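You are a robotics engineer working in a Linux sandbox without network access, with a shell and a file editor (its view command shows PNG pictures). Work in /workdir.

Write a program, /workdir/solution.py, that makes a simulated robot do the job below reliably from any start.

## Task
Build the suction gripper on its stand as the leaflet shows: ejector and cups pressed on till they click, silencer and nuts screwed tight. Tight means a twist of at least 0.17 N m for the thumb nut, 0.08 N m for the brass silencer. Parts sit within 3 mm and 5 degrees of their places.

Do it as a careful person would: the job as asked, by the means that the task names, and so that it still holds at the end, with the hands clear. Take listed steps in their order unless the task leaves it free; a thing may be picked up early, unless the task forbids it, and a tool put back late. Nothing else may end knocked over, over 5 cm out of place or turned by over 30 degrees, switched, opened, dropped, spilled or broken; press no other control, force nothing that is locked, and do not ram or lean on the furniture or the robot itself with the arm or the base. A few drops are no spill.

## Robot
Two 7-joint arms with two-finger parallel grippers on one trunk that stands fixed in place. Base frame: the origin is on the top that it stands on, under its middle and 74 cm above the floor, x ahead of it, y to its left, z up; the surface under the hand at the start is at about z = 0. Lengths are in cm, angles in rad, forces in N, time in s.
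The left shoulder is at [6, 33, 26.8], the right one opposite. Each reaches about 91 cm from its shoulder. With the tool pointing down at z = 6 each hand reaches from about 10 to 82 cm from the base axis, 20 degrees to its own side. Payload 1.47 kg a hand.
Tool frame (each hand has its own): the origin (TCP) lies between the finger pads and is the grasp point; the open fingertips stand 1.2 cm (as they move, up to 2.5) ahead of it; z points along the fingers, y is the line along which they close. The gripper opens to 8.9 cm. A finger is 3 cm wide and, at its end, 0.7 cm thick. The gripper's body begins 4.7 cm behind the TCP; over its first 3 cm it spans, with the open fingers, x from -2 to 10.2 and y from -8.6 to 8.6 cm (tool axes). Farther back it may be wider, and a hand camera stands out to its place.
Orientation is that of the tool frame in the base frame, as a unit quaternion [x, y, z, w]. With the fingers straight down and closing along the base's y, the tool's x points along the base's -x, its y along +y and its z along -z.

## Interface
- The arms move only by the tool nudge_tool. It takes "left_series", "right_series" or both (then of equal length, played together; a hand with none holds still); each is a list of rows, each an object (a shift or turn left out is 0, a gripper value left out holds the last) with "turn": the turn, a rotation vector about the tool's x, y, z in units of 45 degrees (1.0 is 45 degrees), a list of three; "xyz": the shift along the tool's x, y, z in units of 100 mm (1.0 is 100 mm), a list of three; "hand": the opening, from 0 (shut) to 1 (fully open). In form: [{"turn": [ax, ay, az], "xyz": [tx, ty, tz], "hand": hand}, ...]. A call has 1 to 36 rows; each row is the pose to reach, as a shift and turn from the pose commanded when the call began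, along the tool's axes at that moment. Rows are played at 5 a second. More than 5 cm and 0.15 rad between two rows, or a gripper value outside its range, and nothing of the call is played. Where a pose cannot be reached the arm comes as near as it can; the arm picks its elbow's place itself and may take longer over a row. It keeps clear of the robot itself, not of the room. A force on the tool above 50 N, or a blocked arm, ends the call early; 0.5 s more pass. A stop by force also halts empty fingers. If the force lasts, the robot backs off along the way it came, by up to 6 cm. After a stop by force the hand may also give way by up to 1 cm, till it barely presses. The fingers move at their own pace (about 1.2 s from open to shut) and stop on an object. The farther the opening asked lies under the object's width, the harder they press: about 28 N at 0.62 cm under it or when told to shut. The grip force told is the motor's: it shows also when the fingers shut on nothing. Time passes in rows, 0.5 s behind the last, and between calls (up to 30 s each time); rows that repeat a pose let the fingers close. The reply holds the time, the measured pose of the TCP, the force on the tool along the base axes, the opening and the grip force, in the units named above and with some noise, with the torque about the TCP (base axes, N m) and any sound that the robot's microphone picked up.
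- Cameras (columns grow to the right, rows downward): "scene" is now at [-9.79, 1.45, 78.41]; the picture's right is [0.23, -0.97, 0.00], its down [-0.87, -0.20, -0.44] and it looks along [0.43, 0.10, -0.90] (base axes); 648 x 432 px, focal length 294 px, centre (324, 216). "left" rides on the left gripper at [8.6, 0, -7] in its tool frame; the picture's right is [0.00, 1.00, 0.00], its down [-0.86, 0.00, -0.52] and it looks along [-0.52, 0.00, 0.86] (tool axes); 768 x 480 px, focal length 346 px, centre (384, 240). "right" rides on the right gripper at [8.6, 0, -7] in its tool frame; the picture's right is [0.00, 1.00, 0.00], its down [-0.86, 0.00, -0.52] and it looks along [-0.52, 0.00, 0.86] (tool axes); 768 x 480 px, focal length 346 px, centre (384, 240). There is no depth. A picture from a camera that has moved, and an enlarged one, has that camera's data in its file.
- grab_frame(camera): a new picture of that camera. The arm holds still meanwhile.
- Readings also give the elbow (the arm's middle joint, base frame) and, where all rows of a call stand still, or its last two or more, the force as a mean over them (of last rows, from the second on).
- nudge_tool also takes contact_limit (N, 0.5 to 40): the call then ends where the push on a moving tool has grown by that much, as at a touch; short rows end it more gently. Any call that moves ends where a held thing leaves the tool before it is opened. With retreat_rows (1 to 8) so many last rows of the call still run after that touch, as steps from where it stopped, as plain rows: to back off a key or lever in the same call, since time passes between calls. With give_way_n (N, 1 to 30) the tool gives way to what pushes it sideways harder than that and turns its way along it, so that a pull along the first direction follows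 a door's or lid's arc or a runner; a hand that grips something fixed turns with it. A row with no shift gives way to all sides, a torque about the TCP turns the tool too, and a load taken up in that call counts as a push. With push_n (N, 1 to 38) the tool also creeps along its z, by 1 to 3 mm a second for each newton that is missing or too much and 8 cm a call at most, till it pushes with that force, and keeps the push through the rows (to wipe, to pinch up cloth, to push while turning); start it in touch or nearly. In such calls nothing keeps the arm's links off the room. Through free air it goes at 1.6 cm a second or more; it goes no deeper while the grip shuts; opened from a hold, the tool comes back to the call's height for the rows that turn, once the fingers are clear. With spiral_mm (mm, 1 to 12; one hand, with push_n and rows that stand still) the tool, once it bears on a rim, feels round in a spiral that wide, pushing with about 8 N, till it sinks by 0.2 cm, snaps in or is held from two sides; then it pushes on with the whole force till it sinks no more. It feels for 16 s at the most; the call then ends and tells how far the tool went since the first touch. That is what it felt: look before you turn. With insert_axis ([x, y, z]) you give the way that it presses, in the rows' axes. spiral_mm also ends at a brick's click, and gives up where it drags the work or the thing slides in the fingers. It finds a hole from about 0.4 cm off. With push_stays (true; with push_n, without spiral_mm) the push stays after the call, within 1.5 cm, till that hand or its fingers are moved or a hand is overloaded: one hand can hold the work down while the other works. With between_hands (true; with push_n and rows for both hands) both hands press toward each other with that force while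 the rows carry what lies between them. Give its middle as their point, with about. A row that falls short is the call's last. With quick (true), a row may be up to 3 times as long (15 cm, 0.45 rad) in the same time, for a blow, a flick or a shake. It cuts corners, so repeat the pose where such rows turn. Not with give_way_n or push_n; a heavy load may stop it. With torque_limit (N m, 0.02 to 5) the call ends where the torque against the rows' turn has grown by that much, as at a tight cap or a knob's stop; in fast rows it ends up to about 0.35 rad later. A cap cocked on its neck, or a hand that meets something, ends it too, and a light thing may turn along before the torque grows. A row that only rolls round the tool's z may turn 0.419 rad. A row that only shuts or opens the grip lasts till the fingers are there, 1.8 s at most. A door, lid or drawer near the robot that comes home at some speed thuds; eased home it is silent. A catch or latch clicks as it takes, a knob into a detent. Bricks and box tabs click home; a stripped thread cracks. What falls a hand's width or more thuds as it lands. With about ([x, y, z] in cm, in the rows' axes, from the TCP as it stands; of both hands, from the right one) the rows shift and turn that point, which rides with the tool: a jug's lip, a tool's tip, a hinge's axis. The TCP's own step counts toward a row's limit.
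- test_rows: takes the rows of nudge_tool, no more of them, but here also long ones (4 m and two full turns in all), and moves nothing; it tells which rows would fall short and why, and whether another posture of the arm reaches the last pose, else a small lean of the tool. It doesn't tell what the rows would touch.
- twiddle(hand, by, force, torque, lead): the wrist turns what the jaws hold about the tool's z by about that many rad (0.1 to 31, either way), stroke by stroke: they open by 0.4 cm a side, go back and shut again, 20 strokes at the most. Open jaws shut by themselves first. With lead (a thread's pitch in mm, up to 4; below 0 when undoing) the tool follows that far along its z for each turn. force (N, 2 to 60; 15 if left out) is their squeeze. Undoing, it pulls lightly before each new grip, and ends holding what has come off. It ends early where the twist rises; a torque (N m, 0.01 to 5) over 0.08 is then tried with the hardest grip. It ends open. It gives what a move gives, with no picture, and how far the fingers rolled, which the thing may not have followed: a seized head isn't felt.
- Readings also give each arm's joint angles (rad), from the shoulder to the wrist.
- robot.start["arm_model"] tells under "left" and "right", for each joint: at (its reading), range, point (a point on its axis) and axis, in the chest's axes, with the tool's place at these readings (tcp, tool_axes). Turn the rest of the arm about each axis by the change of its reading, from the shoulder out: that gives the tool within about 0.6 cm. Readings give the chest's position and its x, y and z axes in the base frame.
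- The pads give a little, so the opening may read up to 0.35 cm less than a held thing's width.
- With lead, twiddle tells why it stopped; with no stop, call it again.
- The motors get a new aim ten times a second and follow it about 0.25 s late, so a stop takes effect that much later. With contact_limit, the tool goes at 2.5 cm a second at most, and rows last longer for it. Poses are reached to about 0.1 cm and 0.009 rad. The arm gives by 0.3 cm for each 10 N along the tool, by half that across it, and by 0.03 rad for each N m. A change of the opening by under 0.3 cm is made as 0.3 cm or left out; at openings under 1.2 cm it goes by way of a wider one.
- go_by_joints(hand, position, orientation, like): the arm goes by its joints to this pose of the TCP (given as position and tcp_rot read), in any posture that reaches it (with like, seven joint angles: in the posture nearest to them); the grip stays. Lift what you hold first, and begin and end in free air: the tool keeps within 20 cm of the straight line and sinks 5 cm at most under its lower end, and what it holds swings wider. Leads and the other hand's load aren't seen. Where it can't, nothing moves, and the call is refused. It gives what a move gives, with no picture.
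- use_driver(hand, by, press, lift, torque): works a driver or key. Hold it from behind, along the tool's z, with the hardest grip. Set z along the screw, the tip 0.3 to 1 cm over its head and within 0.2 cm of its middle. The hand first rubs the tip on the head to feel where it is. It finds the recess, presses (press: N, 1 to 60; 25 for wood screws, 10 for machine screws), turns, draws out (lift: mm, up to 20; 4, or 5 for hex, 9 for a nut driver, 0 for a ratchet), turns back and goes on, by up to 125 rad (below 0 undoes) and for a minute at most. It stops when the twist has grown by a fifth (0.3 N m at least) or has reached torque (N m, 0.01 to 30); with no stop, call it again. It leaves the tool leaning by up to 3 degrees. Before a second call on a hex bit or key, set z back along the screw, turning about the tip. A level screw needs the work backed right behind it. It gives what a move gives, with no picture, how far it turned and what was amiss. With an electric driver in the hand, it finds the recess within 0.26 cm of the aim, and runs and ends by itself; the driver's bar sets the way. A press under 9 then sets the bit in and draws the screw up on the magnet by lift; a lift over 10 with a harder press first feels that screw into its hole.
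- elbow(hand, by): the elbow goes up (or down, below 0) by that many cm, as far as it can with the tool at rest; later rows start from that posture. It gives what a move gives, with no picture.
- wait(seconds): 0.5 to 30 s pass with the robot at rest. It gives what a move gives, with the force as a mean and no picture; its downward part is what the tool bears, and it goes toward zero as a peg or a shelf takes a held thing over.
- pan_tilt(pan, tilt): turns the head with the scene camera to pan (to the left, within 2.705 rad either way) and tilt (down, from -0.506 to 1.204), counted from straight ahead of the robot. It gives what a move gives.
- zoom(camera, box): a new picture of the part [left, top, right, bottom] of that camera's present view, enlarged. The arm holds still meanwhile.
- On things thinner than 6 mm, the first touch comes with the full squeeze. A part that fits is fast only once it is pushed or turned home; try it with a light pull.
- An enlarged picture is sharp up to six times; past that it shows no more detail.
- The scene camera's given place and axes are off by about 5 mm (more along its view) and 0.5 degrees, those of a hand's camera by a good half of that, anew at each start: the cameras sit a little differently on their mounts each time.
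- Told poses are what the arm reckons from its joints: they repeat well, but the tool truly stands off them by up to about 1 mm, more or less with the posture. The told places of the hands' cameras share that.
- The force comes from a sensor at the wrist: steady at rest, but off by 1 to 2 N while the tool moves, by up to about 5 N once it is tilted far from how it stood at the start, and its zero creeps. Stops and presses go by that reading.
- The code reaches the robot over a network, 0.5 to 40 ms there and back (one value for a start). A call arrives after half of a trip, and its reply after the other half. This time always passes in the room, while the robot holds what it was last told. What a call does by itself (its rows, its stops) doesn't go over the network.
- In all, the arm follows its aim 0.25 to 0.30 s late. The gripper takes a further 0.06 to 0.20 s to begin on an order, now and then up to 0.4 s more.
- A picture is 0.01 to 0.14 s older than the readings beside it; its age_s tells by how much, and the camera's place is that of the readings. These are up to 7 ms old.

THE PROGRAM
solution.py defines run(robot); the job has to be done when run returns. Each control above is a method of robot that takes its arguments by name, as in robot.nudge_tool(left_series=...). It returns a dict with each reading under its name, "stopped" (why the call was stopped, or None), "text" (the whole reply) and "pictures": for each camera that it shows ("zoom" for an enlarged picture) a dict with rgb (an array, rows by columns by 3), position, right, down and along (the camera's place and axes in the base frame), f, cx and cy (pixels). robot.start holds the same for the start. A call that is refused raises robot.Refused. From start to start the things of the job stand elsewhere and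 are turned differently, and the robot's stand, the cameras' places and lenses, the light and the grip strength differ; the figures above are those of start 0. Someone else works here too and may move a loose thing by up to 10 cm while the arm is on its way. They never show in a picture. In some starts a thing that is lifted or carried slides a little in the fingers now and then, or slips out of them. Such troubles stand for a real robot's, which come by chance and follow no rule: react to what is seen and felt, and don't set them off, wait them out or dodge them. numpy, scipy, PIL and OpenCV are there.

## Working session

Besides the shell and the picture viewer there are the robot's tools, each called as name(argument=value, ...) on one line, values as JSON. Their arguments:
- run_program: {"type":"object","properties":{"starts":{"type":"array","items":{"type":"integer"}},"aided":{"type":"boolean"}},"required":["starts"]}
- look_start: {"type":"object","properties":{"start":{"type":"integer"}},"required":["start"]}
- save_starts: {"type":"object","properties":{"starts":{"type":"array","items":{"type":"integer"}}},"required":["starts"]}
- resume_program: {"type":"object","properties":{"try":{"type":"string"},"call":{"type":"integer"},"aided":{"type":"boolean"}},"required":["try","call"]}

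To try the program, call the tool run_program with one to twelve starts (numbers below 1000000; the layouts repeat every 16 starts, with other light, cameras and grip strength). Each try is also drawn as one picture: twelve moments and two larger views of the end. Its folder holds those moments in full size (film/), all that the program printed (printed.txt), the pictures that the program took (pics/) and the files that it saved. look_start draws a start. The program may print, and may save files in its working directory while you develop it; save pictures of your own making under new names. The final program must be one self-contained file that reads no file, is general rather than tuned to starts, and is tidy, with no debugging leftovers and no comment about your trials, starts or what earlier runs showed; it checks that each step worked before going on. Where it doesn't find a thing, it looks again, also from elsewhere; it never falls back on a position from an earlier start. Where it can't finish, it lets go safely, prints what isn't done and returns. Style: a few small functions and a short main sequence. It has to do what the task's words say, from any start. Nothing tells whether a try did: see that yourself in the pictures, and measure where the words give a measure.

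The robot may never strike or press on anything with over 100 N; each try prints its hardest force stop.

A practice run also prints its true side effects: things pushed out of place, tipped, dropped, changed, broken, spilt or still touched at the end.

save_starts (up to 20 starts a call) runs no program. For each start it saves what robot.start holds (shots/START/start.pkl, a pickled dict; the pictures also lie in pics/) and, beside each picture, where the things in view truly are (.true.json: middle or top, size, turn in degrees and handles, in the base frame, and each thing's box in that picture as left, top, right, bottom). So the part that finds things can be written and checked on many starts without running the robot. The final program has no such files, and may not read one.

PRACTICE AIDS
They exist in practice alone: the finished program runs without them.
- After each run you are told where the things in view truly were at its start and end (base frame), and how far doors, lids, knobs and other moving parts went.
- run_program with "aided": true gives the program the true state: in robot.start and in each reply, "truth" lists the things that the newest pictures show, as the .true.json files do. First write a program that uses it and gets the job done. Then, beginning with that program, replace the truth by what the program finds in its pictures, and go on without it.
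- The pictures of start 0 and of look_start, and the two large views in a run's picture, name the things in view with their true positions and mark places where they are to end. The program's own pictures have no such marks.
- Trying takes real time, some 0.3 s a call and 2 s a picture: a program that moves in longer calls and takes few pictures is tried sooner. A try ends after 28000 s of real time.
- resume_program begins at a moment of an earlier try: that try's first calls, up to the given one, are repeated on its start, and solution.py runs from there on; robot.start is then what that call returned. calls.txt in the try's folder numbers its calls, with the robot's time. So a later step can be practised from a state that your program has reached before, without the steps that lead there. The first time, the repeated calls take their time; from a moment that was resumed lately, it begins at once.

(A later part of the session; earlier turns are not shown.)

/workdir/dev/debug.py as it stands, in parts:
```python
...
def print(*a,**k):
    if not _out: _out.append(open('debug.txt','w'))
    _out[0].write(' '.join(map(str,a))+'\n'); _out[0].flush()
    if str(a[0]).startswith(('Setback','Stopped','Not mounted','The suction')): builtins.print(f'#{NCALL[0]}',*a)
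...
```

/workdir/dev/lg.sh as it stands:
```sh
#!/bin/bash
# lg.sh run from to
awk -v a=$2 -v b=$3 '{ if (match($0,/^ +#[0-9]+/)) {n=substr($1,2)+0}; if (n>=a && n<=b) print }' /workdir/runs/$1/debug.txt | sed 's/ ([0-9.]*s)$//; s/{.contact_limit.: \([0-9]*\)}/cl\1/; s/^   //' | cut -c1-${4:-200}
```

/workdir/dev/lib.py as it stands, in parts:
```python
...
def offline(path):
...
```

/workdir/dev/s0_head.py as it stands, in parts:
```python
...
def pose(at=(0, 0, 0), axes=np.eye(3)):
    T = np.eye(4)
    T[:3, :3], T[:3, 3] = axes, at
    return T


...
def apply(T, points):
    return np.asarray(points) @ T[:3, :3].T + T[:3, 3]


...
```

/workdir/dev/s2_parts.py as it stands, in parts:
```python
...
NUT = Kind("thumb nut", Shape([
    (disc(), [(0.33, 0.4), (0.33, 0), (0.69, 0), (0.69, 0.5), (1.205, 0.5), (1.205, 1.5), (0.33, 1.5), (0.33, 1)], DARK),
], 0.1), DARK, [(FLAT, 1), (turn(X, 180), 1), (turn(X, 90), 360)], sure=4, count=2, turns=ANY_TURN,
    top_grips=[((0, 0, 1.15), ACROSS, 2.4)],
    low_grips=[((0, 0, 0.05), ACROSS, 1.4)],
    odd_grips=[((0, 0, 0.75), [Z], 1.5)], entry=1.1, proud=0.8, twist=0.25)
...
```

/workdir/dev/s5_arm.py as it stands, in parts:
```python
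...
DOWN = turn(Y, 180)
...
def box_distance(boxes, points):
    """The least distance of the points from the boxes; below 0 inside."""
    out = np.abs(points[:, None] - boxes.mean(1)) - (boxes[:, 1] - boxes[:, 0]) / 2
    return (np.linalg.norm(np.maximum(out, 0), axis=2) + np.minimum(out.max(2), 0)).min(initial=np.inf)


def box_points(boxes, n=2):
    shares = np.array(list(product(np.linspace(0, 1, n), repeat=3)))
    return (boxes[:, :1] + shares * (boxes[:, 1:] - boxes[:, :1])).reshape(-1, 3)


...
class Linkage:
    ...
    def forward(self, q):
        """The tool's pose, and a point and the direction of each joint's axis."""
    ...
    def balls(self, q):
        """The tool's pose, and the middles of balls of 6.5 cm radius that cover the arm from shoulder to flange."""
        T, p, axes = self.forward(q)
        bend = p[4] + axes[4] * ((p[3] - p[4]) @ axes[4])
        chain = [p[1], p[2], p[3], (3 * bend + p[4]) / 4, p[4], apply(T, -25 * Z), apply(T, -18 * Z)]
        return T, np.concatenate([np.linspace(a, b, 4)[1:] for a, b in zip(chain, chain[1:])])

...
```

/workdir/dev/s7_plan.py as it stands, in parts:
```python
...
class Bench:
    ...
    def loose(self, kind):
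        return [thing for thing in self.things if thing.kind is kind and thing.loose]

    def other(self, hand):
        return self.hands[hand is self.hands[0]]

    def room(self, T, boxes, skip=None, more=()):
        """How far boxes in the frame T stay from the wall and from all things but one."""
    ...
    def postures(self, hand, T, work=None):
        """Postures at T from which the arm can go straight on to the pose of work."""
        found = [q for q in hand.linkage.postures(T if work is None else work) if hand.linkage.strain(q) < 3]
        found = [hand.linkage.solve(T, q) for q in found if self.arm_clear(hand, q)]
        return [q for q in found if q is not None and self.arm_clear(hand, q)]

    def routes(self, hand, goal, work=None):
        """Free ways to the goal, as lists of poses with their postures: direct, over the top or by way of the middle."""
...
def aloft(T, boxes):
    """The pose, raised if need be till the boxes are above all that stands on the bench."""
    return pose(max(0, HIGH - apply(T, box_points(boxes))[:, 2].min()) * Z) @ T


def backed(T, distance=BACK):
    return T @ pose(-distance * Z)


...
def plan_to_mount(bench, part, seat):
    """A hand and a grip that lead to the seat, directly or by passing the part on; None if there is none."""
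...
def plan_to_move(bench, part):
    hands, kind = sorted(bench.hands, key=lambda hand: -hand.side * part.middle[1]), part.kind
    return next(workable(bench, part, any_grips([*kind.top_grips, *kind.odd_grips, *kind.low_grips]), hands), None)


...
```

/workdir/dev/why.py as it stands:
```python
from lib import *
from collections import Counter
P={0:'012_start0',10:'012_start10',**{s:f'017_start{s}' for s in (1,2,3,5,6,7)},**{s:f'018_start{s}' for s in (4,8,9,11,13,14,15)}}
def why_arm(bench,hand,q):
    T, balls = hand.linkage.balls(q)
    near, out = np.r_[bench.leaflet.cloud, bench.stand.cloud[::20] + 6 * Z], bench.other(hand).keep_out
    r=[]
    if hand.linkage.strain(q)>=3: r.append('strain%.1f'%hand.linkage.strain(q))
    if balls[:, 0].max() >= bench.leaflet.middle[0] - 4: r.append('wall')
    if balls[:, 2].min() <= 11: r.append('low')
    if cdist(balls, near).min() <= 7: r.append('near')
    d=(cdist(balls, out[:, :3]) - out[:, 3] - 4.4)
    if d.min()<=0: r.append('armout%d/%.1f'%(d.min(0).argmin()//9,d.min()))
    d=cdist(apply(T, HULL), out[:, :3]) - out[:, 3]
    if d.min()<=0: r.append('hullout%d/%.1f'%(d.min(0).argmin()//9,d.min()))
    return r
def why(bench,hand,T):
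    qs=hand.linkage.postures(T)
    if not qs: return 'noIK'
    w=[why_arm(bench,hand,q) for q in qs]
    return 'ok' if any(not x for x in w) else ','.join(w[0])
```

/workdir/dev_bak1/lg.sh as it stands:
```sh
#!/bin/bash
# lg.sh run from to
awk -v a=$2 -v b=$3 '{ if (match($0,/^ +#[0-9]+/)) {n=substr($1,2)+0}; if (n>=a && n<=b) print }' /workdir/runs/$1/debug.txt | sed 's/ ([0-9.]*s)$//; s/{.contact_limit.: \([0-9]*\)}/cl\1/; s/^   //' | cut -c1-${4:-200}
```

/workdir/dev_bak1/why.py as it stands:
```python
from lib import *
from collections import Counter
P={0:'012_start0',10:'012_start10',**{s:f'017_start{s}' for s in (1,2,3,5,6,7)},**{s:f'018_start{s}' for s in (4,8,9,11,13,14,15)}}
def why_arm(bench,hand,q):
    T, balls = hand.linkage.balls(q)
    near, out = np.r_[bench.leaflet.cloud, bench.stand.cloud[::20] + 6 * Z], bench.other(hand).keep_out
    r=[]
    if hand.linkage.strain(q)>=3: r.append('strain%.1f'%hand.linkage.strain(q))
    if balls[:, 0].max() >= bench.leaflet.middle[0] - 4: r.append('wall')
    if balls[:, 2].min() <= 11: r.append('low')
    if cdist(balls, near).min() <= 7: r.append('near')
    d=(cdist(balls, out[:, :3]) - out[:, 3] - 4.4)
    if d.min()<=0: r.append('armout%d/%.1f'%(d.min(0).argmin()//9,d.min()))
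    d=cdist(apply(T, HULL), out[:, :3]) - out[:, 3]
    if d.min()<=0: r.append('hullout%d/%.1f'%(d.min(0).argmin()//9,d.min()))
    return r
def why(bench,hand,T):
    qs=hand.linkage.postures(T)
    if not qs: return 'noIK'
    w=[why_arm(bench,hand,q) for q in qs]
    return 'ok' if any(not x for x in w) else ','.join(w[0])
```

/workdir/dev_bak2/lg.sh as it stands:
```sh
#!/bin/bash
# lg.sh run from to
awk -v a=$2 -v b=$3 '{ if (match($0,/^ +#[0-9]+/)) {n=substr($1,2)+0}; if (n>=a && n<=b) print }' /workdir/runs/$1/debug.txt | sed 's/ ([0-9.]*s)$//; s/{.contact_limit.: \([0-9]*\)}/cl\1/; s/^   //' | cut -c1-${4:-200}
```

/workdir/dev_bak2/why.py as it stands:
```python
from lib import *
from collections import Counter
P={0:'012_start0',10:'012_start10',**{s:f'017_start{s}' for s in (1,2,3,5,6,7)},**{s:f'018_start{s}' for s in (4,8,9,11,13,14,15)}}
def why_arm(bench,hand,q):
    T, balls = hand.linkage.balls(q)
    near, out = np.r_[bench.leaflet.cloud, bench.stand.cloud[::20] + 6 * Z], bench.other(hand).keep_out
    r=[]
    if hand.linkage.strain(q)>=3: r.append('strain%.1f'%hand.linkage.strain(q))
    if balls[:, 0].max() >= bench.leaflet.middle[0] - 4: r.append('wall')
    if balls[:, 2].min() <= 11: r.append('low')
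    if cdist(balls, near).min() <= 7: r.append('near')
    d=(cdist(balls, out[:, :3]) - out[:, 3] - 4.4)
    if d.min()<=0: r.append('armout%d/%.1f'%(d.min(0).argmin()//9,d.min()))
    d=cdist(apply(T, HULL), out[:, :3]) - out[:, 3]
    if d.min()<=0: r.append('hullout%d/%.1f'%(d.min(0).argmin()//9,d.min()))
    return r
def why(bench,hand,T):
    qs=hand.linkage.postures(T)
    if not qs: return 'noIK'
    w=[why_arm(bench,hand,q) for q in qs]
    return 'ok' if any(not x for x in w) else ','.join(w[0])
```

resume_program(try="027_start64", call=49)

```text
start 64: the program ran to its end; ended at 124 s after 0 calls; force stops 0; side effects: none; picture: runs/028_start64/film.png
truly, at the start (base frame, cm): cup arm middle [37.7, 8.7, 2.6], turned -132.0 degrees; cup arm middle [24.1, 31.0, 2.6], turned -68.0 degrees; thumb nut middle [33.5, 27.9, 0.8], turned -10.0 degrees; suction cup middle [32.0, -13.0, 1.9], turned -66.0 degrees; suction cup middle [10.5, 15.3, 1.1], turned 26.0 degrees; thumb nut middle [41.3, 31.3, 0.8], turned -90.0 degrees; suction cup middle [28.8, 2.4, 1.1], turned 91.0 degrees; suction cup middle [42.5, -3.6, 1.1], turned -107.0 degrees; vacuum ejector middle [13.1, 5.8, 1.1], turned -116.0 degrees; brass silencer middle [25.0, -22.9, 0.8], turned 144.0 degrees; leaflet middle [57.2, 23.6, 13.3], turned -82.0 degrees; cup holder middle [27.0, -7.5, 0.7], turned -90.0 degrees
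truly, at the end (base frame, cm): cup arm middle [37.7, 8.7, 2.6], turned -132.0 degrees; cup arm middle [48.1, -23.1, 0.8], turned 142.0 degrees; thumb nut middle [33.5, 27.9, 0.8], turned -10.0 degrees; suction cup middle [32.0, -13.0, 1.9], turned -66.0 degrees; suction cup middle [10.5, 15.3, 1.1], turned 26.0 degrees; thumb nut middle [41.3, 31.3, 0.8], turned -90.0 degrees; suction cup middle [28.8, 2.4, 1.1], turned 91.0 degrees; suction cup middle [42.5, -3.6, 1.1], turned -107.0 degrees; vacuum ejector middle [13.1, 5.8, 1.1], turned -116.0 degrees; brass silencer middle [25.0, -22.9, 0.8], turned 144.0 degrees; cup holder middle [27.0, -7.5, 0.7], turned -90.0 degrees
left [45.48, -18.56, 24.14] [-0.515, 0.851, -0.065, -0.075] [0.881, 0.545, -0.03, 1.293, 0.199, 1.208, -1.257] 0.0
right [36.01, -45.98, 59.99] [-0.707, 0.707, 0.001, -0.001] [-1.604, -0.052, 1.105, 0.869, 0.061, 2.299, 1.112] 8.88
```

resume_program(try="027_start66", call=46)

```text
start 66: the program ran to its end; ended at 126 s after 0 calls; force stops 0; side effects: none; picture: runs/029_start66/film.png
truly, at the start (base frame, cm): cup arm middle [30.8, 26.0, 2.6], turned 70.0 degrees; cup arm middle [31.0, 41.1, 2.6], turned -11.0 degrees; thumb nut middle [12.4, 11.9, 0.8], turned -72.0 degrees; suction cup middle [18.2, 9.3, 1.1], turned -89.0 degrees; suction cup middle [43.9, 15.7, 1.1], turned 29.0 degrees; thumb nut middle [17.4, 22.2, 0.8], turned 91.0 degrees; suction cup middle [11.9, -16.3, 1.9], turned 85.0 degrees; suction cup middle [38.1, 0.5, 1.1], turned -45.0 degrees; vacuum ejector middle [31.2, -29.9, 1.1], turned -80.0 degrees; brass silencer middle [24.7, 12.4, 1.8], turned 41.0 degrees; leaflet middle [61.2, 9.1, 13.3], turned -99.0 degrees; cup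 holder middle [20.9, -12.7, 0.7], turned -100.0 degrees
truly, at the end (base frame, cm): cup arm middle [30.8, 26.0, 2.6], turned 70.0 degrees; cup arm middle [31.0, 41.1, 2.6], turned -11.0 degrees; thumb nut middle [12.4, 11.9, 0.8], turned -72.0 degrees; suction cup middle [18.2, 9.3, 1.1], turned -89.0 degrees; suction cup middle [43.9, 15.7, 1.1], turned 29.0 degrees; thumb nut middle [17.4, 22.2, 0.8], turned 91.0 degrees; suction cup middle [11.9, -16.3, 1.9], turned 85.0 degrees; suction cup middle [38.5, 0.4, 1.1], turned -46.0 degrees; vacuum ejector middle [33.6, 1.1, 1.1], turned 53.0 degrees; brass silencer middle [24.7, 12.4, 1.8], turned 41.0 degrees; cup holder middle [20.9, -12.7, 0.7], turned -100.0 degrees; leaflet middle [61.2, 9.1, 13.3], turned -99.0 degrees
left [36.06, 46.01, 59.95] [0.707, 0.708, -0.001, -0.001] [-1.6, -0.049, 1.107, 0.867, 0.058, 2.299, 1.115] 8.88
right [34.94, -6.81, 28.85] [-0.619, 0.724, 0.211, 0.222] [0.312, -0.586, 0.161, 2.545, 0.764, 0.958, 1.801] 0.0
```

```bash
cd /workdir/dev; cat > w1.py <<'EOF'
from why import *
for path,n,p,r,q in (('027_start64/state_37','left',[45.48, -18.56, 24.14],[-0.515, 0.851, -0.065, -0.075],[0.881, 0.545, -0.03, 1.293, 0.199, 1.208, -1.257]),
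   ('027_start66/state_36','right',[34.94, -6.81, 28.85],[-0.619, 0.724, 0.211, 0.222],[0.312, -0.586, 0.161, 2.545, 0.764, 0.958, 1.801])):
    b,seats=offline(f'/workdir/runs/{path}.pkl')
    h=b.hands[n=='right']; h.reading.update({n+'_position':p,n+'_tcp_rot':r,n+'_joint angles':q,n+'_finger_gap':0.0})
    print(n,'start',why_arm(b,h,h.q),h.home_q, 'routes', len(list(b.routes(h,h.home))))
    middle = pose((32, 15 * h.side, 40)) @ DOWN
    qm=h.linkage.postures(middle)[0]
    o=b.other(h); fingers = apply(o.T, box_points(o.boxes, 4))
    for nm,a,e in (('direct',h.q,h.home_q),('to mid',h.q,qm),('mid-home',qm,h.home_q)):
        print(' ',nm,e)
        for qq in np.linspace(a,e,14)[1:-1]:
            T=h.linkage.forward(qq)[0]
            print('    ',T[:3,3],'room %.1f'%b.room(T,h.boxes),'fing %.1f'%box_distance(h.boxes, apply(inv(T), fingers)),why_arm(b,h,qq))
EOF
OMP_NUM_THREADS=1 timeout 300 python w1.py
```

```text
left start [] [-1.77 -0.08  1.22  0.87  0.1   2.3   1.08] routes 2
  direct [-1.77 -0.08  1.22  0.87  0.1   2.3   1.08]
     [ 50.42 -12.67  28.03] room 1.4 fing 30.1 []
     [54.36 -6.14 32.09] room -2.2 fing 36.0 ['wall']
     [57.12  0.87 36.13] room -5.3 fing 43.7 ['wall']
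     [58.61  8.08 40.07] room -7.4 fing 51.8 ['wall']
     [58.83 15.19 43.8 ] room -9.0 fing 57.8 ['wall']
     [57.85 21.9  47.25] room -8.9 fing 63.3 ['wall']
     [55.84 27.98 50.35] room -7.0 fing 67.6 ['wall']
     [53.03 33.22 53.06] room -4.1 fing 71.1 []
     [49.69 37.52 55.33] room -0.2 fing 73.9 []
     [46.09 40.86 57.15] room 3.0 fing 76.4 []
     [42.48 43.3  58.53] room 3.0 fing 78.6 []
     [39.07 44.96 59.47] room 3.0 fing 79.8 []
  to mid [ 0.62 -0.51 -0.01  2.02 -0.    1.63 -2.53]
     [ 45.26 -16.08  26.37] room 3.0 fing 27.5 []
     [ 44.88 -13.56  28.51] room 3.0 fing 28.6 []
     [ 44.34 -10.97  30.48] room 3.0 fing 30.2 []
     [43.64 -8.33 32.28] room 3.0 fing 32.3 []
     [42.8  -5.67 33.89] room 3.0 fing 34.7 []
     [41.82 -2.98 35.33] room 3.0 fing 36.1 []
     [40.72 -0.3  36.57] room 3.0 fing 37.8 []
     [39.49  2.37 37.62] room 3.0 fing 39.8 []
     [38.15  5.01 38.48] room 3.0 fing 41.9 []
     [36.72  7.6  39.14] room 3.0 fing 44.2 []
     [35.2  10.14 39.6 ] room 3.0 fing 46.6 []
     [33.62 12.61 39.88] room 3.0 fing 49.0 []
  mid-home [-1.77 -0.08  1.22  0.87  0.1   2.3   1.08]
     [33.64 16.72 42.11] room 3.0 fing 51.0 []
     [35.12 18.44 44.03] room 3.0 fing 51.5 []
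     [36.46 20.21 45.75] room 3.0 fing 50.4 []
     [37.69 22.09 47.31] room 3.0 fing 51.3 []
     [38.78 24.11 48.74] room 3.0 fing 53.1 []
     [39.72 26.31 50.08] room 3.0 fing 56.7 []
     [40.43 28.73 51.39] room 3.0 fing 60.7 []
     [40.85 31.35 52.69] room 3.0 fing 64.3 []
     [40.9  34.17 54.03] room 3.0 fing 67.3 []
     [40.51 37.13 55.42] room 3.0 fing 70.0 []
     [39.6  40.16 56.88] room 3.0 fing 73.7 []
     [38.11 43.16 58.42] room 3.0 fing 77.5 []
right start [] [-1.78 -0.08  1.22  0.87  0.1   2.3   1.08] routes 4
  direct [-1.78 -0.08  1.22  0.87  0.1   2.3   1.08]
     [37.45 -8.01 31.53] room 3.0 fing 54.7 []
     [39.74 -9.59 34.  ] room 3.0 fing 54.5 []
     [ 41.77 -11.55  36.3 ] room 3.0 fing 54.9 []
     [ 43.52 -13.9   38.51] room 3.0 fing 55.9 []
     [ 44.97 -16.63  40.69] room 3.0 fing 57.3 []
     [ 46.03 -19.74  42.89] room 3.0 fing 59.3 []
     [ 46.65 -23.19  45.16] room 3.0 fing 61.7 []
     [ 46.71 -26.93  47.52] room 3.0 fing 64.5 []
     [ 46.14 -30.88  49.98] room 3.0 fing 67.6 []
     [ 44.84 -34.93  52.51] room 3.0 fing 70.9 []
     [ 42.75 -38.92  55.07] room 3.0 fing 74.3 []
     [ 39.8  -42.68  57.6 ] room 3.0 fing 77.7 []
  to mid [ 0.62 -0.51 -0.01  2.02 -0.    1.63 -2.53]
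     [34.27 -6.54 29.69] room 3.0 fing 54.1 []
     [33.68 -6.48 30.52] room 3.0 fing 53.2 []
     [33.14 -6.58 31.32] room 3.0 fing 52.3 []
     [32.68 -6.86 32.1 ] room 3.0 fing 52.4 []
     [32.29 -7.29 32.87] room 3.0 fing 51.9 []
     [31.98 -7.86 33.65] room 3.0 fing 50.2 []
     [31.76 -8.57 34.44] room 3.0 fing 47.5 []
     [31.63 -9.4  35.26] room 3.0 fing 46.3 []
     [ 31.57 -10.34  36.1 ] room 3.0 fing 46.3 []
     [ 31.59 -11.38  36.99] room 3.0 fing 47.4 []
     [ 31.67 -12.51  37.93] room 3.0 fing 49.8 []
     [ 31.8  -13.72  38.92] room 3.0 fing 50.2 []
  mid-home [-1.78 -0.08  1.22  0.87  0.1   2.3   1.08]
     [ 33.64 -16.72  42.11] room 3.0 fing 51.1 []
     [ 35.12 -18.46  44.04] room 3.0 fing 51.6 []
     [ 36.46 -20.24  45.77] room 3.0 fing 50.5 []
     [ 37.69 -22.12  47.34] room 3.0 fing 51.3 []
     [ 38.78 -24.15  48.77] room 3.0 fing 53.1 []
     [ 39.71 -26.36  50.12] room 3.0 fing 56.7 []
     [ 40.42 -28.77  51.43] room 3.0 fing 60.8 []
     [ 40.84 -31.4   52.73] room 3.0 fing 64.4 []
     [ 40.88 -34.21  54.06] room 3.0 fing 67.3 []
     [ 40.49 -37.17  55.44] room 3.0 fing 70.0 []
     [ 39.58 -40.19  56.9 ] room 3.0 fing 73.7 []
     [ 38.1  -43.17  58.43] room 3.0 fing 77.5 []
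```

```bash
cd /workdir/dev; grep -n "Setback\|=====\|DROP" /workdir/runs/027_start68/debug.txt | head -40; ls /workdir/runs/027_start68; cat /workdir/runs/027_start68/printed.txt | head -30; tail -40 /workdir/runs/027_start68/debug.txt | cut -c1-220
```

```text
1:===== get_to_know  cpu 1s
32:===== clear_round_stand  cpu 69s
33:===== mount ejector cpu 76s
68:===== mount silencer cpu 87s
100:===== mount cup arm cpu 100s
121:===== mount cup arm cpu 105s
141:===== mount thumb nut cpu 110s
154:Setback: the thumb nut slipped out of the fingers.
179:===== mount thumb nut cpu 131s
181:Setback: the left arm has no free way.
186:Setback: the left arm has no free way.
190:Setback: the left arm has no free way.
194:Setback: the left arm has no free way.
198:Setback: the left arm has no free way.
202:Setback: the left arm has no free way.
206:Setback: the left arm has no free way.
210:Setback: the left arm has no free way.
calls.txt
debug.txt
film
film.png
fits.pkl
log.pkl
pics
printed.txt
solution.py
state_0.pkl
state_113.pkl
state_129.pkl
state_164.pkl
state_36.pkl
state_67.pkl
state_96.pkl
#139 DROP thumb nut at [35. 24. 17.]
#140 Setback: the thumb nut slipped out of the fingers.
#165 Setback: the left arm has no free way.
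#172 Setback: the left arm has no free way.
#178 Setback: the left arm has no free way.
#184 Setback: the left arm has no free way.
#190 Setback: the left arm has no free way.
#196 Setback: the left arm has no free way.
#202 Setback: the left arm has no free way.
#208 Setback: the left arm has no free way.
#208 Stopped: too many setbacks.
#208 Not mounted: thumb nut, suction cup, suction cup, suction cup, suction cup
lower: True off [0.03 0.01 0.63] (0.0s)
   #160 554s twidd l {'by': 31, 'torque': 0.25, 'lead': 1.0} p[34.96, 21.48, 11.0] F[0.5, -0.5, -0.3] gap 3.56/0.1  fingers rolled: 16.232 | strokes: 6
   #161 614s twidd l {'by': 31, 'torque': 0.25, 'lead': 1.0} p[35.04, 21.51, 10.62] F[0.4, -0.4, -0.1] gap 3.56/0.1  fingers rolled: 15.708 | strokes: 6
   #162 651s twidd l {'by': 31, 'torque': 0.25, 'lead': 1.0} p[35.01, 21.44, 10.51] F[0.1, -0.3, -0.3] gap 3.56/0.1 the twist at the wrist rose to the torque asked for fingers rolled: 5.829 | strokes: 4
   #163 653s nudge l  p[34.97, 21.47, 15.5] F[0.4, -0.3, -0.3] gap 3.56/0.1  
look_on_seat: [-0.01 -0.02 -0.  ] [0.  0.2 0. ] share 0.68 score 8.8 pic 40 (0.2s)
===== mount thumb nut cpu 131s
   #165 682s nudge l  p[34.95, 21.49, 17.92] F[0.2, -0.2, -0.2] gap 3.56/0.1  
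Setback: the left arm has no free way.
   #166 688s go_by l  p[36.03, 45.95, 60.0] F[0.2, -1.2, -0.1] gap 3.56/0.1  
find: holder 8.7 [ 36.7 -10.    0.7] t0 (2.7s)
find: suction cup 6.3 [20.8 16.2  1.1] t0; 6.0 [20.2  4.1  1.1] t0; 5.4 [44.2  3.6  1.1] t0; 5.4 [51.   5.1  1.1] t0 (9.6s)
find: thumb nut 9.6 [ 1.9 45.2  1.2] t89; 3.3 [36.6 22.4  1.2] t90; 2.9 [60.5 27.7  1.2] t90 (2.7s)
Setback: the left arm has no free way.
find: holder 8.7 [ 36.7 -10.    0.7] t0 (2.9s)
find: suction cup 6.3 [20.8 16.2  1.1] t0; 6.2 [20.2  4.1  1.1] t0; 5.4 [51.   5.1  1.1] t0; 5.3 [44.3  3.7  1.1] t0 (9.2s)
find: thumb nut 9.4 [ 1.9 45.2  1.2] t89; 3.0 [35.2 22.4  1.2] t90; 2.6 [60.7 27.8  1.2] t90 (2.7s)
Setback: the left arm has no free way.
find: holder 8.7 [ 36.7 -10.    0.7] t0 (2.7s)
find: suction cup 6.4 [20.8 16.2  1.1] t0; 6.1 [20.2  4.1  1.1] t0; 5.4 [51.   5.2  1.1] t0; 5.3 [44.3  3.7  1.1] t0 (9.3s)
find: thumb nut 9.2 [ 1.9 45.2  1.2] t89; 2.3 [60.1 28.   1.2] t90; 2.3 [37.1 22.4  1.2] t90 (2.8s)
Setback: the left arm has no free way.
find: holder 8.7 [ 36.7 -10.    0.7] t0 (2.8s)
find: suction cup 6.3 [20.8 16.2  1.1] t0; 6.1 [20.2  4.1  1.1] t0; 5.4 [51.   5.2  1.1] t0; 5.3 [44.3  3.7  1.1] t0 (9.5s)
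find: thumb nut 9.4 [ 1.9 45.2  1.2] t89; 3.1 [60.3 28.   1.2] t90; 2.4 [36.9 22.1  1.2] t90 (2.6s)
Setback: the left arm has no free way.
find: holder 8.7 [ 36.7 -10.    0.7] t0 (2.7s)
find: suction cup 6.4 [20.8 16.2  1.1] t0; 6.2 [20.2  4.1  1.1] t0; 5.4 [51.   5.2  1.1] t0; 5.3 [44.3  3.7  1.1] t0 (9.2s)
find: thumb nut 9.4 [ 1.9 45.2  1.2] t89; 3.1 [60.3 28.5  1.2] t90; 2.6 [37.3 22.1  1.2] t90 (2.6s)
Setback: the left arm has no free way.
find: holder 8.7 [ 36.7 -10.    0.7] t0 (2.6s)
find: suction cup 6.4 [20.8 16.2  1.1] t0; 6.1 [20.2  4.1  1.1] t0; 5.4 [51.   5.2  1.1] t0; 5.3 [44.3  3.7  1.1] t0 (9.2s)
find: thumb nut 9.4 [ 1.9 45.2  1.2] t89; 3.4 [60.5 28.   1.2] t90; 3.0 [36.7 22.4  1.2] t90 (2.9s)
Setback: the left arm has no free way.
find: holder 8.7 [ 36.7 -10.    0.7] t0 (2.8s)
find: suction cup 6.4 [20.8 16.2  1.1] t0; 6.2 [20.2  4.1  1.1] t0; 5.4 [51.   5.2  1.1] t0; 5.3 [44.3  3.7  1.1] t0 (9.1s)
find: thumb nut 9.4 [ 1.9 45.2  1.2] t89; 2.7 [60.6 27.8  1.2] t90; 2.1 [37.6 22.   1.3] t90 (2.6s)
Setback: the left arm has no free way.
Stopped: too many setbacks.
Not mounted: thumb nut, suction cup, suction cup, suction cup, suction cup
```

```bash
cd /workdir/dev; cat /workdir/runs/027_start72/printed.txt | head -30; ls /workdir/runs/027_start72; ./lg.sh 027_start72 50 100 200
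```

```text
#57 DROP ejector at [34.  1. 31.]
#58 Setback: the ejector slipped out of the fingers.
#74 Setback: the fingers missed the ejector.
#93 Setback: the fingers missed the ejector.
#112 Setback: the fingers missed the ejector.
#130 Setback: the fingers missed the ejector.
#148 Setback: the fingers missed the ejector.
#166 Setback: the fingers missed the ejector.
#184 Setback: the fingers missed the ejector.
#184 Stopped: too many setbacks.
#187 Not mounted: ejector, silencer, cup arm, cup arm, thumb nut, thumb nut, suction cup, suction cup, suction cup, suction cup
calls.txt
debug.txt
film
film.png
fits.pkl
log.pkl
pics
printed.txt
solution.py
state_0.pkl
state_36.pkl
#51 142s nudge l  p[34.11, 6.78, 35.16] F[-0.2, -0.1, 0.0] gap 3.8/0.0  
#52 144s nudge l cl5 p[34.08, 2.94, 32.18] F[-0.2, -0.4, 0.1] gap 3.8/0.1  
#53 146s nudge l  p[34.08, 2.93, 32.2] F[-0.6, -1.3, 1.4] gap 2.2/28.3  
#54 148s nudge r  p[34.04, -0.33, 31.92] F[-0.8, -0.4, -0.6] gap 6.41/0.1  
#55 150s nudge r  p[34.01, -8.35, 37.96] F[-1.1, -0.3, -0.6] gap 6.41/0.2  
#56 154s go_by r  p[36.03, -46.06, 60.02] F[-0.3, -0.8, 0.0] gap 6.41/0.1  
#57 156s nudge l  p[34.08, 2.94, 32.17] F[-0.1, -0.2, 0.1] gap 2.81/0.1  heard: thud, thud
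#58 158s nudge l  p[34.08, 2.94, 32.16] F[-0.2, -0.3, 0.2] gap 0.0/22.1  
Setback: the ejector slipped out of the fingers.
#59 163s go_by l  p[35.95, 46.12, 60.03] F[0.2, -0.1, 0.1] gap 0.0/22.1  
find: holder 8.3 [ 32.  -17.4   0.7] t0; 0.7 [58.5  0.6  0.7] t0
find: cup arm 4.5 [18.  21.   2.6] t1; 4.2 [34.7 28.9  2.6] t0
find: suction cup 7.6 [ 35.1 -23.    1.9] t0; 6.7 [31.4 16.9  1.1] t0; 6.5 [ 45.3 -10.4   1.1] t0; 6.1 [42.4 -3.5  1. ] t70
find: silencer 4.1 [37.3 17.5  0.8] t90
find: thumb nut 10.4 [33.5 41.2  0.7] t1; 7.3 [20.6 -1.7  0.7] t0; 3.3 [46.4 -7.6  1.2] t90
find: ejector 7.9 [47.2 -6.1  1.1] t89; 0.8 [30.1 10.8  2.1] t91
#66 196s go_by r  p[42.08, -9.08, 28.09] F[-1.0, 0.2, 1.0] gap 6.41/0.0  
#67 198s go_by r  p[42.04, -9.13, 18.09] F[-1.1, 0.4, 1.3] gap 6.41/0.1  
#68 202s nudge r cl8 p[41.99, -9.16, 8.42] F[-0.8, -0.1, 1.1] gap 5.68/0.0  
find: ejector 8.0 [47.4 -6.   1.1] t90; -0.1 [40.3 -2.7  1.1] t90
look_at: True [48.03 -7.23  1.1 ] yaw 26.4 tilt 90.0 pic 24
#70 206s nudge r  p[43.49, -8.39, 6.97] F[-1.2, 0.2, 1.0] gap 3.48/0.0  
#71 209s nudge r cl5 p[46.61, -6.78, 3.38] F[-0.8, 0.0, 1.3] gap 3.48/0.0  
#72 211s nudge r  p[46.61, -6.78, 3.42] F[-1.1, 0.1, 2.3] gap 2.03/27.7  
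#73 213s nudge r  p[46.61, -6.77, 3.42] F[-1.1, -0.1, 1.0] gap 3.45/0.0  
#74 214s nudge r  p[42.07, -9.03, 8.29] F[-0.6, -0.1, 1.2] gap 3.45/0.1  
Setback: the fingers missed the ejector.
#75 216s nudge r  p[37.62, -11.23, 13.28] F[-1.1, 0.0, 0.9] gap 3.45/0.0  
#76 218s nudge r  p[37.62, -11.28, 18.39] F[-1.1, -0.1, 1.0] gap 3.45/0.0  
#77 219s go_by r  p[37.58, -11.28, 28.46] F[-1.1, 0.2, 0.9] gap 3.45/0.0  
#78 223s go_by r  p[36.08, -45.9, 59.97] F[-0.2, -0.5, 0.2] gap 3.45/0.1  
find: holder 8.3 [ 32.  -17.4   0.7] t0
find: cup arm 4.5 [18.  21.   2.6] t1; 4.1 [34.7 28.9  2.6] t0
find: suction cup 7.6 [ 35.1 -23.    1.9] t0; 6.8 [31.4 16.9  1.1] t0; 6.3 [ 45.5 -10.5   1.1] t0; 6.1 [42.5 -3.6  1. ] t70
find: silencer 3.9 [37.3 17.5  0.8] t90
find: thumb nut 10.4 [33.5 41.2  0.7] t1; 7.3 [20.6 -1.7  0.7] t0
find: ejector 8.3 [47.2 -6.   1.1] t90; 0.8 [30.  10.8  2.1] t91
#85 257s go_by r  p[41.92, -8.96, 28.38] F[-0.9, 0.0, 1.1] gap 3.45/0.0  
#86 259s go_by r  p[41.93, -8.96, 18.32] F[-0.9, -0.1, 0.9] gap 3.45/0.1  
#87 264s nudge r cl8 p[41.81, -9.02, 8.58] F[-0.8, 0.0, 1.0] gap 5.63/0.0  
find: ejector 8.4 [47.5 -6.   1.1] t90; -0.1 [40.1 -2.6  1.1] t90
look_at: True [48.06 -7.19  1.1 ] yaw 26.0 tilt 90.1 pic 31
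#89 268s nudge r  p[43.32, -8.39, 7.02] F[-1.0, -0.1, 1.1] gap 3.45/0.0  
#90 271s nudge r cl5 p[46.59, -6.83, 3.61] F[-1.1, -0.1, 0.8] gap 3.45/0.1  
#91 273s nudge r  p[46.59, -6.83, 3.62] F[-1.1, -0.1, 1.1] gap 2.03/27.2  
#92 274s nudge r  p[46.59, -6.83, 3.62] F[-1.0, -0.2, 0.8] gap 3.45/0.0  
#93 276s nudge r  p[42.06, -8.98, 8.39] F[-1.0, -0.3, 0.7] gap 3.45/0.1  
Setback: the fingers missed the ejector.
#94 278s nudge r  p[37.53, -11.11, 13.3] F[-0.8, 0.3, 1.1] gap 3.45/0.0  
#95 279s nudge r  p[37.51, -11.11, 18.46] F[-1.1, -0.3, 0.7] gap 3.45/0.0  
#96 281s go_by r  p[37.53, -11.13, 28.49] F[-0.6, -0.3, 0.8] gap 3.45/0.1  
#97 284s go_by r  p[35.98, -46.07, 60.01] F[0.0, -0.2, 0.0] gap 3.45/0.1  
find: holder 8.3 [ 32.  -17.4   0.7] t0; 0.7 [58.5  0.6  0.7] t0
find: cup arm 4.5 [17.9 21.   2.6] t1; 4.1 [34.7 28.9  2.6] t0
find: suction cup 7.7 [ 35.1 -23.    1.9] t0; 6.6 [31.4 16.9  1.1] t0; 6.4 [ 45.5 -10.5   1.1] t0; 6.0 [42.5 -3.6  1. ] t70
find: silencer 3.9 [37.3 17.5  0.8] t90
find: thumb nut 10.3 [33.5 41.2  0.7] t1; 7.3 [20.6 -1.7  0.7] t0
find: ejector 8.2 [47.2 -6.   1.1] t90; 1.1 [30.3 10.9  2.1] t91
```

```bash
cd /workdir/dev; cat > w2.py <<'EOF'
from why import *
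b,seats=offline('/workdir/runs/027_start68/state_164.pkl')
seat=seats[5]; part=b.loose(NUT)[0]; print(part.middle,part.T[2,2])
t=time.time(); plan=plan_to_mount(b,part,seat); print(plan and len(plan),time.time()-t)
plan=plan or plan_to_move(b,part)
h,grip=plan[:2]; T=part.T@grip.tool; print(h.name,T, grip.spare)
G=aloft(backed(T),h.boxes); print(G[:3,3])
qs=b.postures(h,G,T); print(qs)
middle = pose((32, 15 * h.side, 40)) @ DOWN
qm=h.linkage.postures(middle)[0]
o=b.other(h); fingers = apply(o.T, box_points(o.boxes, 4))
for nm,a,e in (('direct',h.q,qs[0]),('mid',qm,qs[0])):
    print(' ',nm,e)
    for qq in np.linspace(a,e,14)[1:]:
        T=h.linkage.forward(qq)[0]
        print('    ',T[:3,3],'room %.1f'%b.room(T,h.boxes),'fing %.1f'%box_distance(h.boxes, apply(inv(T), fingers)),why_arm(b,h,qq), h.linkage.balls(qq)[1][:,1].max().round(1))
print(len(list(b.routes(h,G,part.T@grip.tool))))
EOF
OMP_NUM_THREADS=1 timeout 500 python w2.py
```

```text
[ 1.83 45.17  1.2 ] 0.010750572079508428
None 7.674466848373413
left [[-0.81  0.38  0.45  0.45]
 [ 0.33  0.92 -0.19 45.74]
 [-0.49  0.   -0.87  3.16]
 [ 0.    0.    0.    1.  ]] 1.0
[-2.73 47.04 17.34]
[array([-2.77, -0.65,  0.35,  2.73,  0.32,  1.56,  0.12])]
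  direct [-2.77 -0.65  0.35  2.73  0.32  1.56  0.12]
     [35.52 49.77 56.84] room 3.0 fing 84.7 [] 50.4
     [33.93 53.54 53.53] room 3.0 fing 88.9 [] 55.2
     [31.27 57.02 50.15] room 3.0 fing 93.0 [] 60.0
     [27.68 59.92 46.76] room 3.0 fing 96.9 [] 64.3
     [23.38 62.01 43.39] room 3.0 fing 100.3 [] 67.9
     [18.63 63.1  40.06] room 3.0 fing 102.9 [] 70.4
     [13.75 63.13 36.78] room 3.0 fing 104.9 [] 71.5
     [ 9.05 62.09 33.52] room 3.0 fing 106.0 [] 71.1
     [ 4.85 60.09 30.29] room 3.0 fing 106.2 [] 69.3
     [ 1.4  57.31 27.07] room 3.0 fing 105.6 [] 66.2
     [-1.07 54.   23.84] room 3.0 fing 103.9 [] 62.0
     [-2.46 50.47 20.6 ] room 3.0 fing 101.7 [] 57.1
     [-2.72 47.04 17.34] room 3.0 fing 99.4 [] 51.7
  mid [-2.77 -0.65  0.35  2.73  0.32  1.56  0.12]
     [34.38 21.17 38.12] room 3.0 fing 56.4 [] 38.1
     [35.34 27.56 36.28] room 3.0 fing 61.9 [] 34.4
     [34.88 33.82 34.44] room 3.0 fing 67.2 [] 34.9
     [33.09 39.64 32.61] room 3.0 fing 73.8 [] 41.9
     [30.13 44.73 30.8 ] room 3.0 fing 81.3 [] 48.4
     [26.25 48.86 29.  ] room 3.0 fing 88.3 [] 54.0
     [21.71 51.88 27.23] room 3.0 fing 91.9 [] 58.5
     [16.83 53.68 25.49] room 3.0 fing 95.4 [] 61.5
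     [11.92 54.27 23.78] room 3.0 fing 99.2 [] 62.8
     [ 7.27 53.73 22.1 ] room 3.0 fing 102.2 [] 62.4
     [ 3.15 52.19 20.47] room 3.0 fing 102.5 [] 60.3
     [-0.22 49.87 18.88] room 3.0 fing 101.6 [] 56.6
     [-2.72 47.04 17.34] room 3.0 fing 99.4 [] 51.7
0
```

View /workdir/runs/027_start68/film.png

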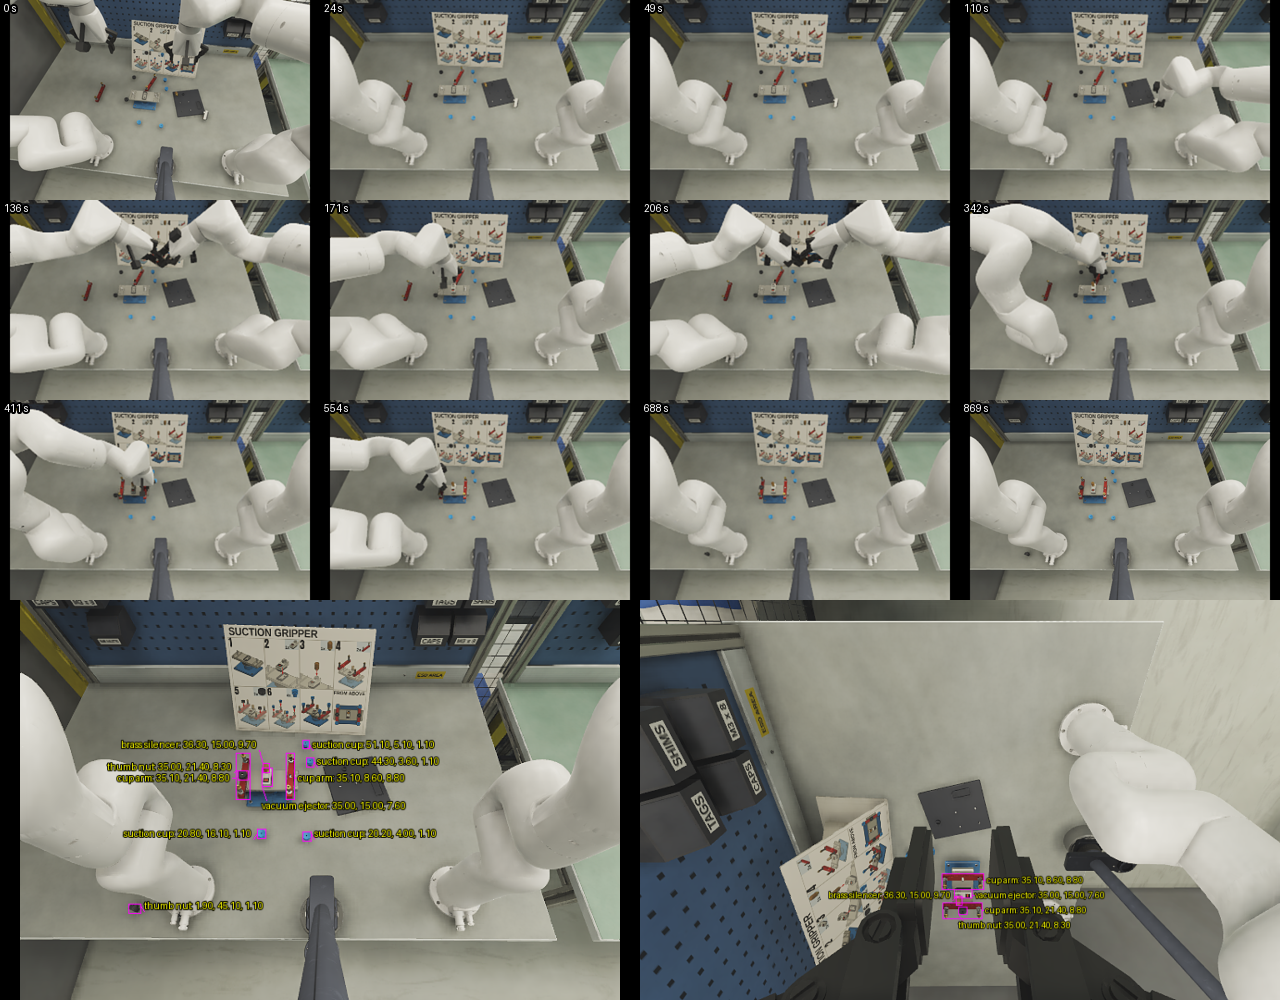

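```bash
cd /workdir/runs; grep -h -o "gap [0-9.]*/[0-9.]* .*" 0[12]*/debug.txt | sed 's/gap [0-9.]*\/[0-9.]* //; s/[0-9.]\+/N/g' | cut -c1-150 | sort | uniq -c | sort -rn | head -50; grep -n -B3 -A8 "stopped on its way" 027_start69/debug.txt | cut -c1-250
```

```text
   5947  
    152 stopped in row N (left hand): TOUCH 
    133 stopped in row N (right hand): TOUCH 
    104  heard: snap
     96  fingers rolled: N | strokes: N
     64 the twist at the wrist rose to the torque asked for fingers rolled: N | strokes: N
     11 stopped in row N (left hand): it sank and bears again, or is held from two sides the left tool went since the first touch: [-N, N, -N]
      8  heard: thud
      5 stopped in row N (left hand): it sank and bears again, or is held from two sides the left tool went since the first touch: [-N, -N, -N]
      4 stopped in row N (left hand): it sank and bears again, or is held from two sides the left tool went since the first touch: [N, N, -N]
      3 stopped in row N (right hand): the held thing left the tool 
      3 stopped in row N (right hand): it sank and bears again, or is held from two sides the right tool went since the first touch: [-N, -N, -N]
      3 stopped in row N (left hand): the held thing left the tool 
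      3 stopped in row N (left hand): it sank and bears again, or is held from two sides the left tool went since the first touch: [N, -N, -N]
      3 stopped (left hand): the held thing left the tool heard: thud
      3 stopped (left hand): the held thing left the tool 
      3  heard: thud, thud
      2 stopped in row N (right hand): the held thing left the tool heard: thud
      2 stopped in row N (right hand): the arm was blocked the right wrist leant on something, up to N N | stops so far: N, the hardest at N N
      2 stopped in row N (right hand): TOUCH stops so far: N, the hardest at N N
      2 stopped (right hand): the held thing left the tool heard: thud
      2  the left tool went since the first touch: [-N, N, -N]
      2  stops so far: N, the hardest at N N
      1 stopped in row N (right hand): the force on the tool passed its limit at N N (the readings are from after the stop) the right wrist leant on something
      1 stopped in row N (right hand): the force on the tool passed its limit at N N (the readings are from after the stop) stops so far: N, the hardest at N 
      1 stopped in row N (right hand): the force on the tool passed its limit at N N (the readings are from after the stop) right hand out of reach, approache
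      1 stopped in row N (left hand): it sank and bears again, or is held from two sides the left tool went since the first touch: [-N, N, N]
      1 stopped in row N (left hand): it sank and bears again, or is held from two sides the left tool went since the first touch: [-N, N, -N] | heard: snap
      1 stopped (right hand): the held thing left the tool 
      1  the right tool went since the first touch: [N, N, N]
      1  the right tool went since the first touch: [-N, -N, -N]
      1  the left tool went since the first touch: [-N, -N, -N]
      1  heard: thud, thud, thud, thud
      1  heard: thud, thud, thud
40-   #42 114s nudge r  p[50.17, -22.82, 2.76] F[0.0, 0.3, 1.0] gap 5.21/27.1  
41-   #43 117s nudge r  p[50.29, -22.85, 18.31] F[-0.1, 0.3, -0.1] gap 5.21/27.2  
42-   #44 120s go_by r  p[42.05, -8.79, 25.18] F[-0.3, 0.2, 0.8] gap 1.2/1.2 stopped (right hand): the held thing left the tool heard: thud
43:Setback: the right arm was stopped on its way.
44-   #45 125s go_by r  p[39.78, 24.93, 18.32] F[0.0, 0.0, 0.4] gap 0.0/18.0  
45-Setback: the ejector slipped out of the fingers.
46-   #46 127s go_by r  p[32.0, -15.08, 39.99] F[-0.5, 0.0, 0.5] gap 0.0/18.7  
47-   #47 132s go_by r  p[35.95, -46.11, 59.95] F[-0.1, 0.1, 0.2] gap 0.0/18.2  
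48-find: holder 8.7 [ 37.  -17.5   0.7] t0 (2.4s)
49-find: cup arm 4.9 [24.1 18.2  2.6] t0; 4.0 [46.4  4.1  2.6] t2; 0.2 [42.3 -3.7  2.9] t0 (7.2s)
50-find: suction cup 6.8 [ 20.9 -20.6   1.1] t0; 6.4 [29.7 -4.9  1.1] t0; 6.2 [ 21.8 -11.3   1.1] t0; 6.2 [38.8 -5.3  1.1] t0 (11.6s)
51-find: silencer 4.7 [23.1  7.5  0.8] t90 (2.5s)
```

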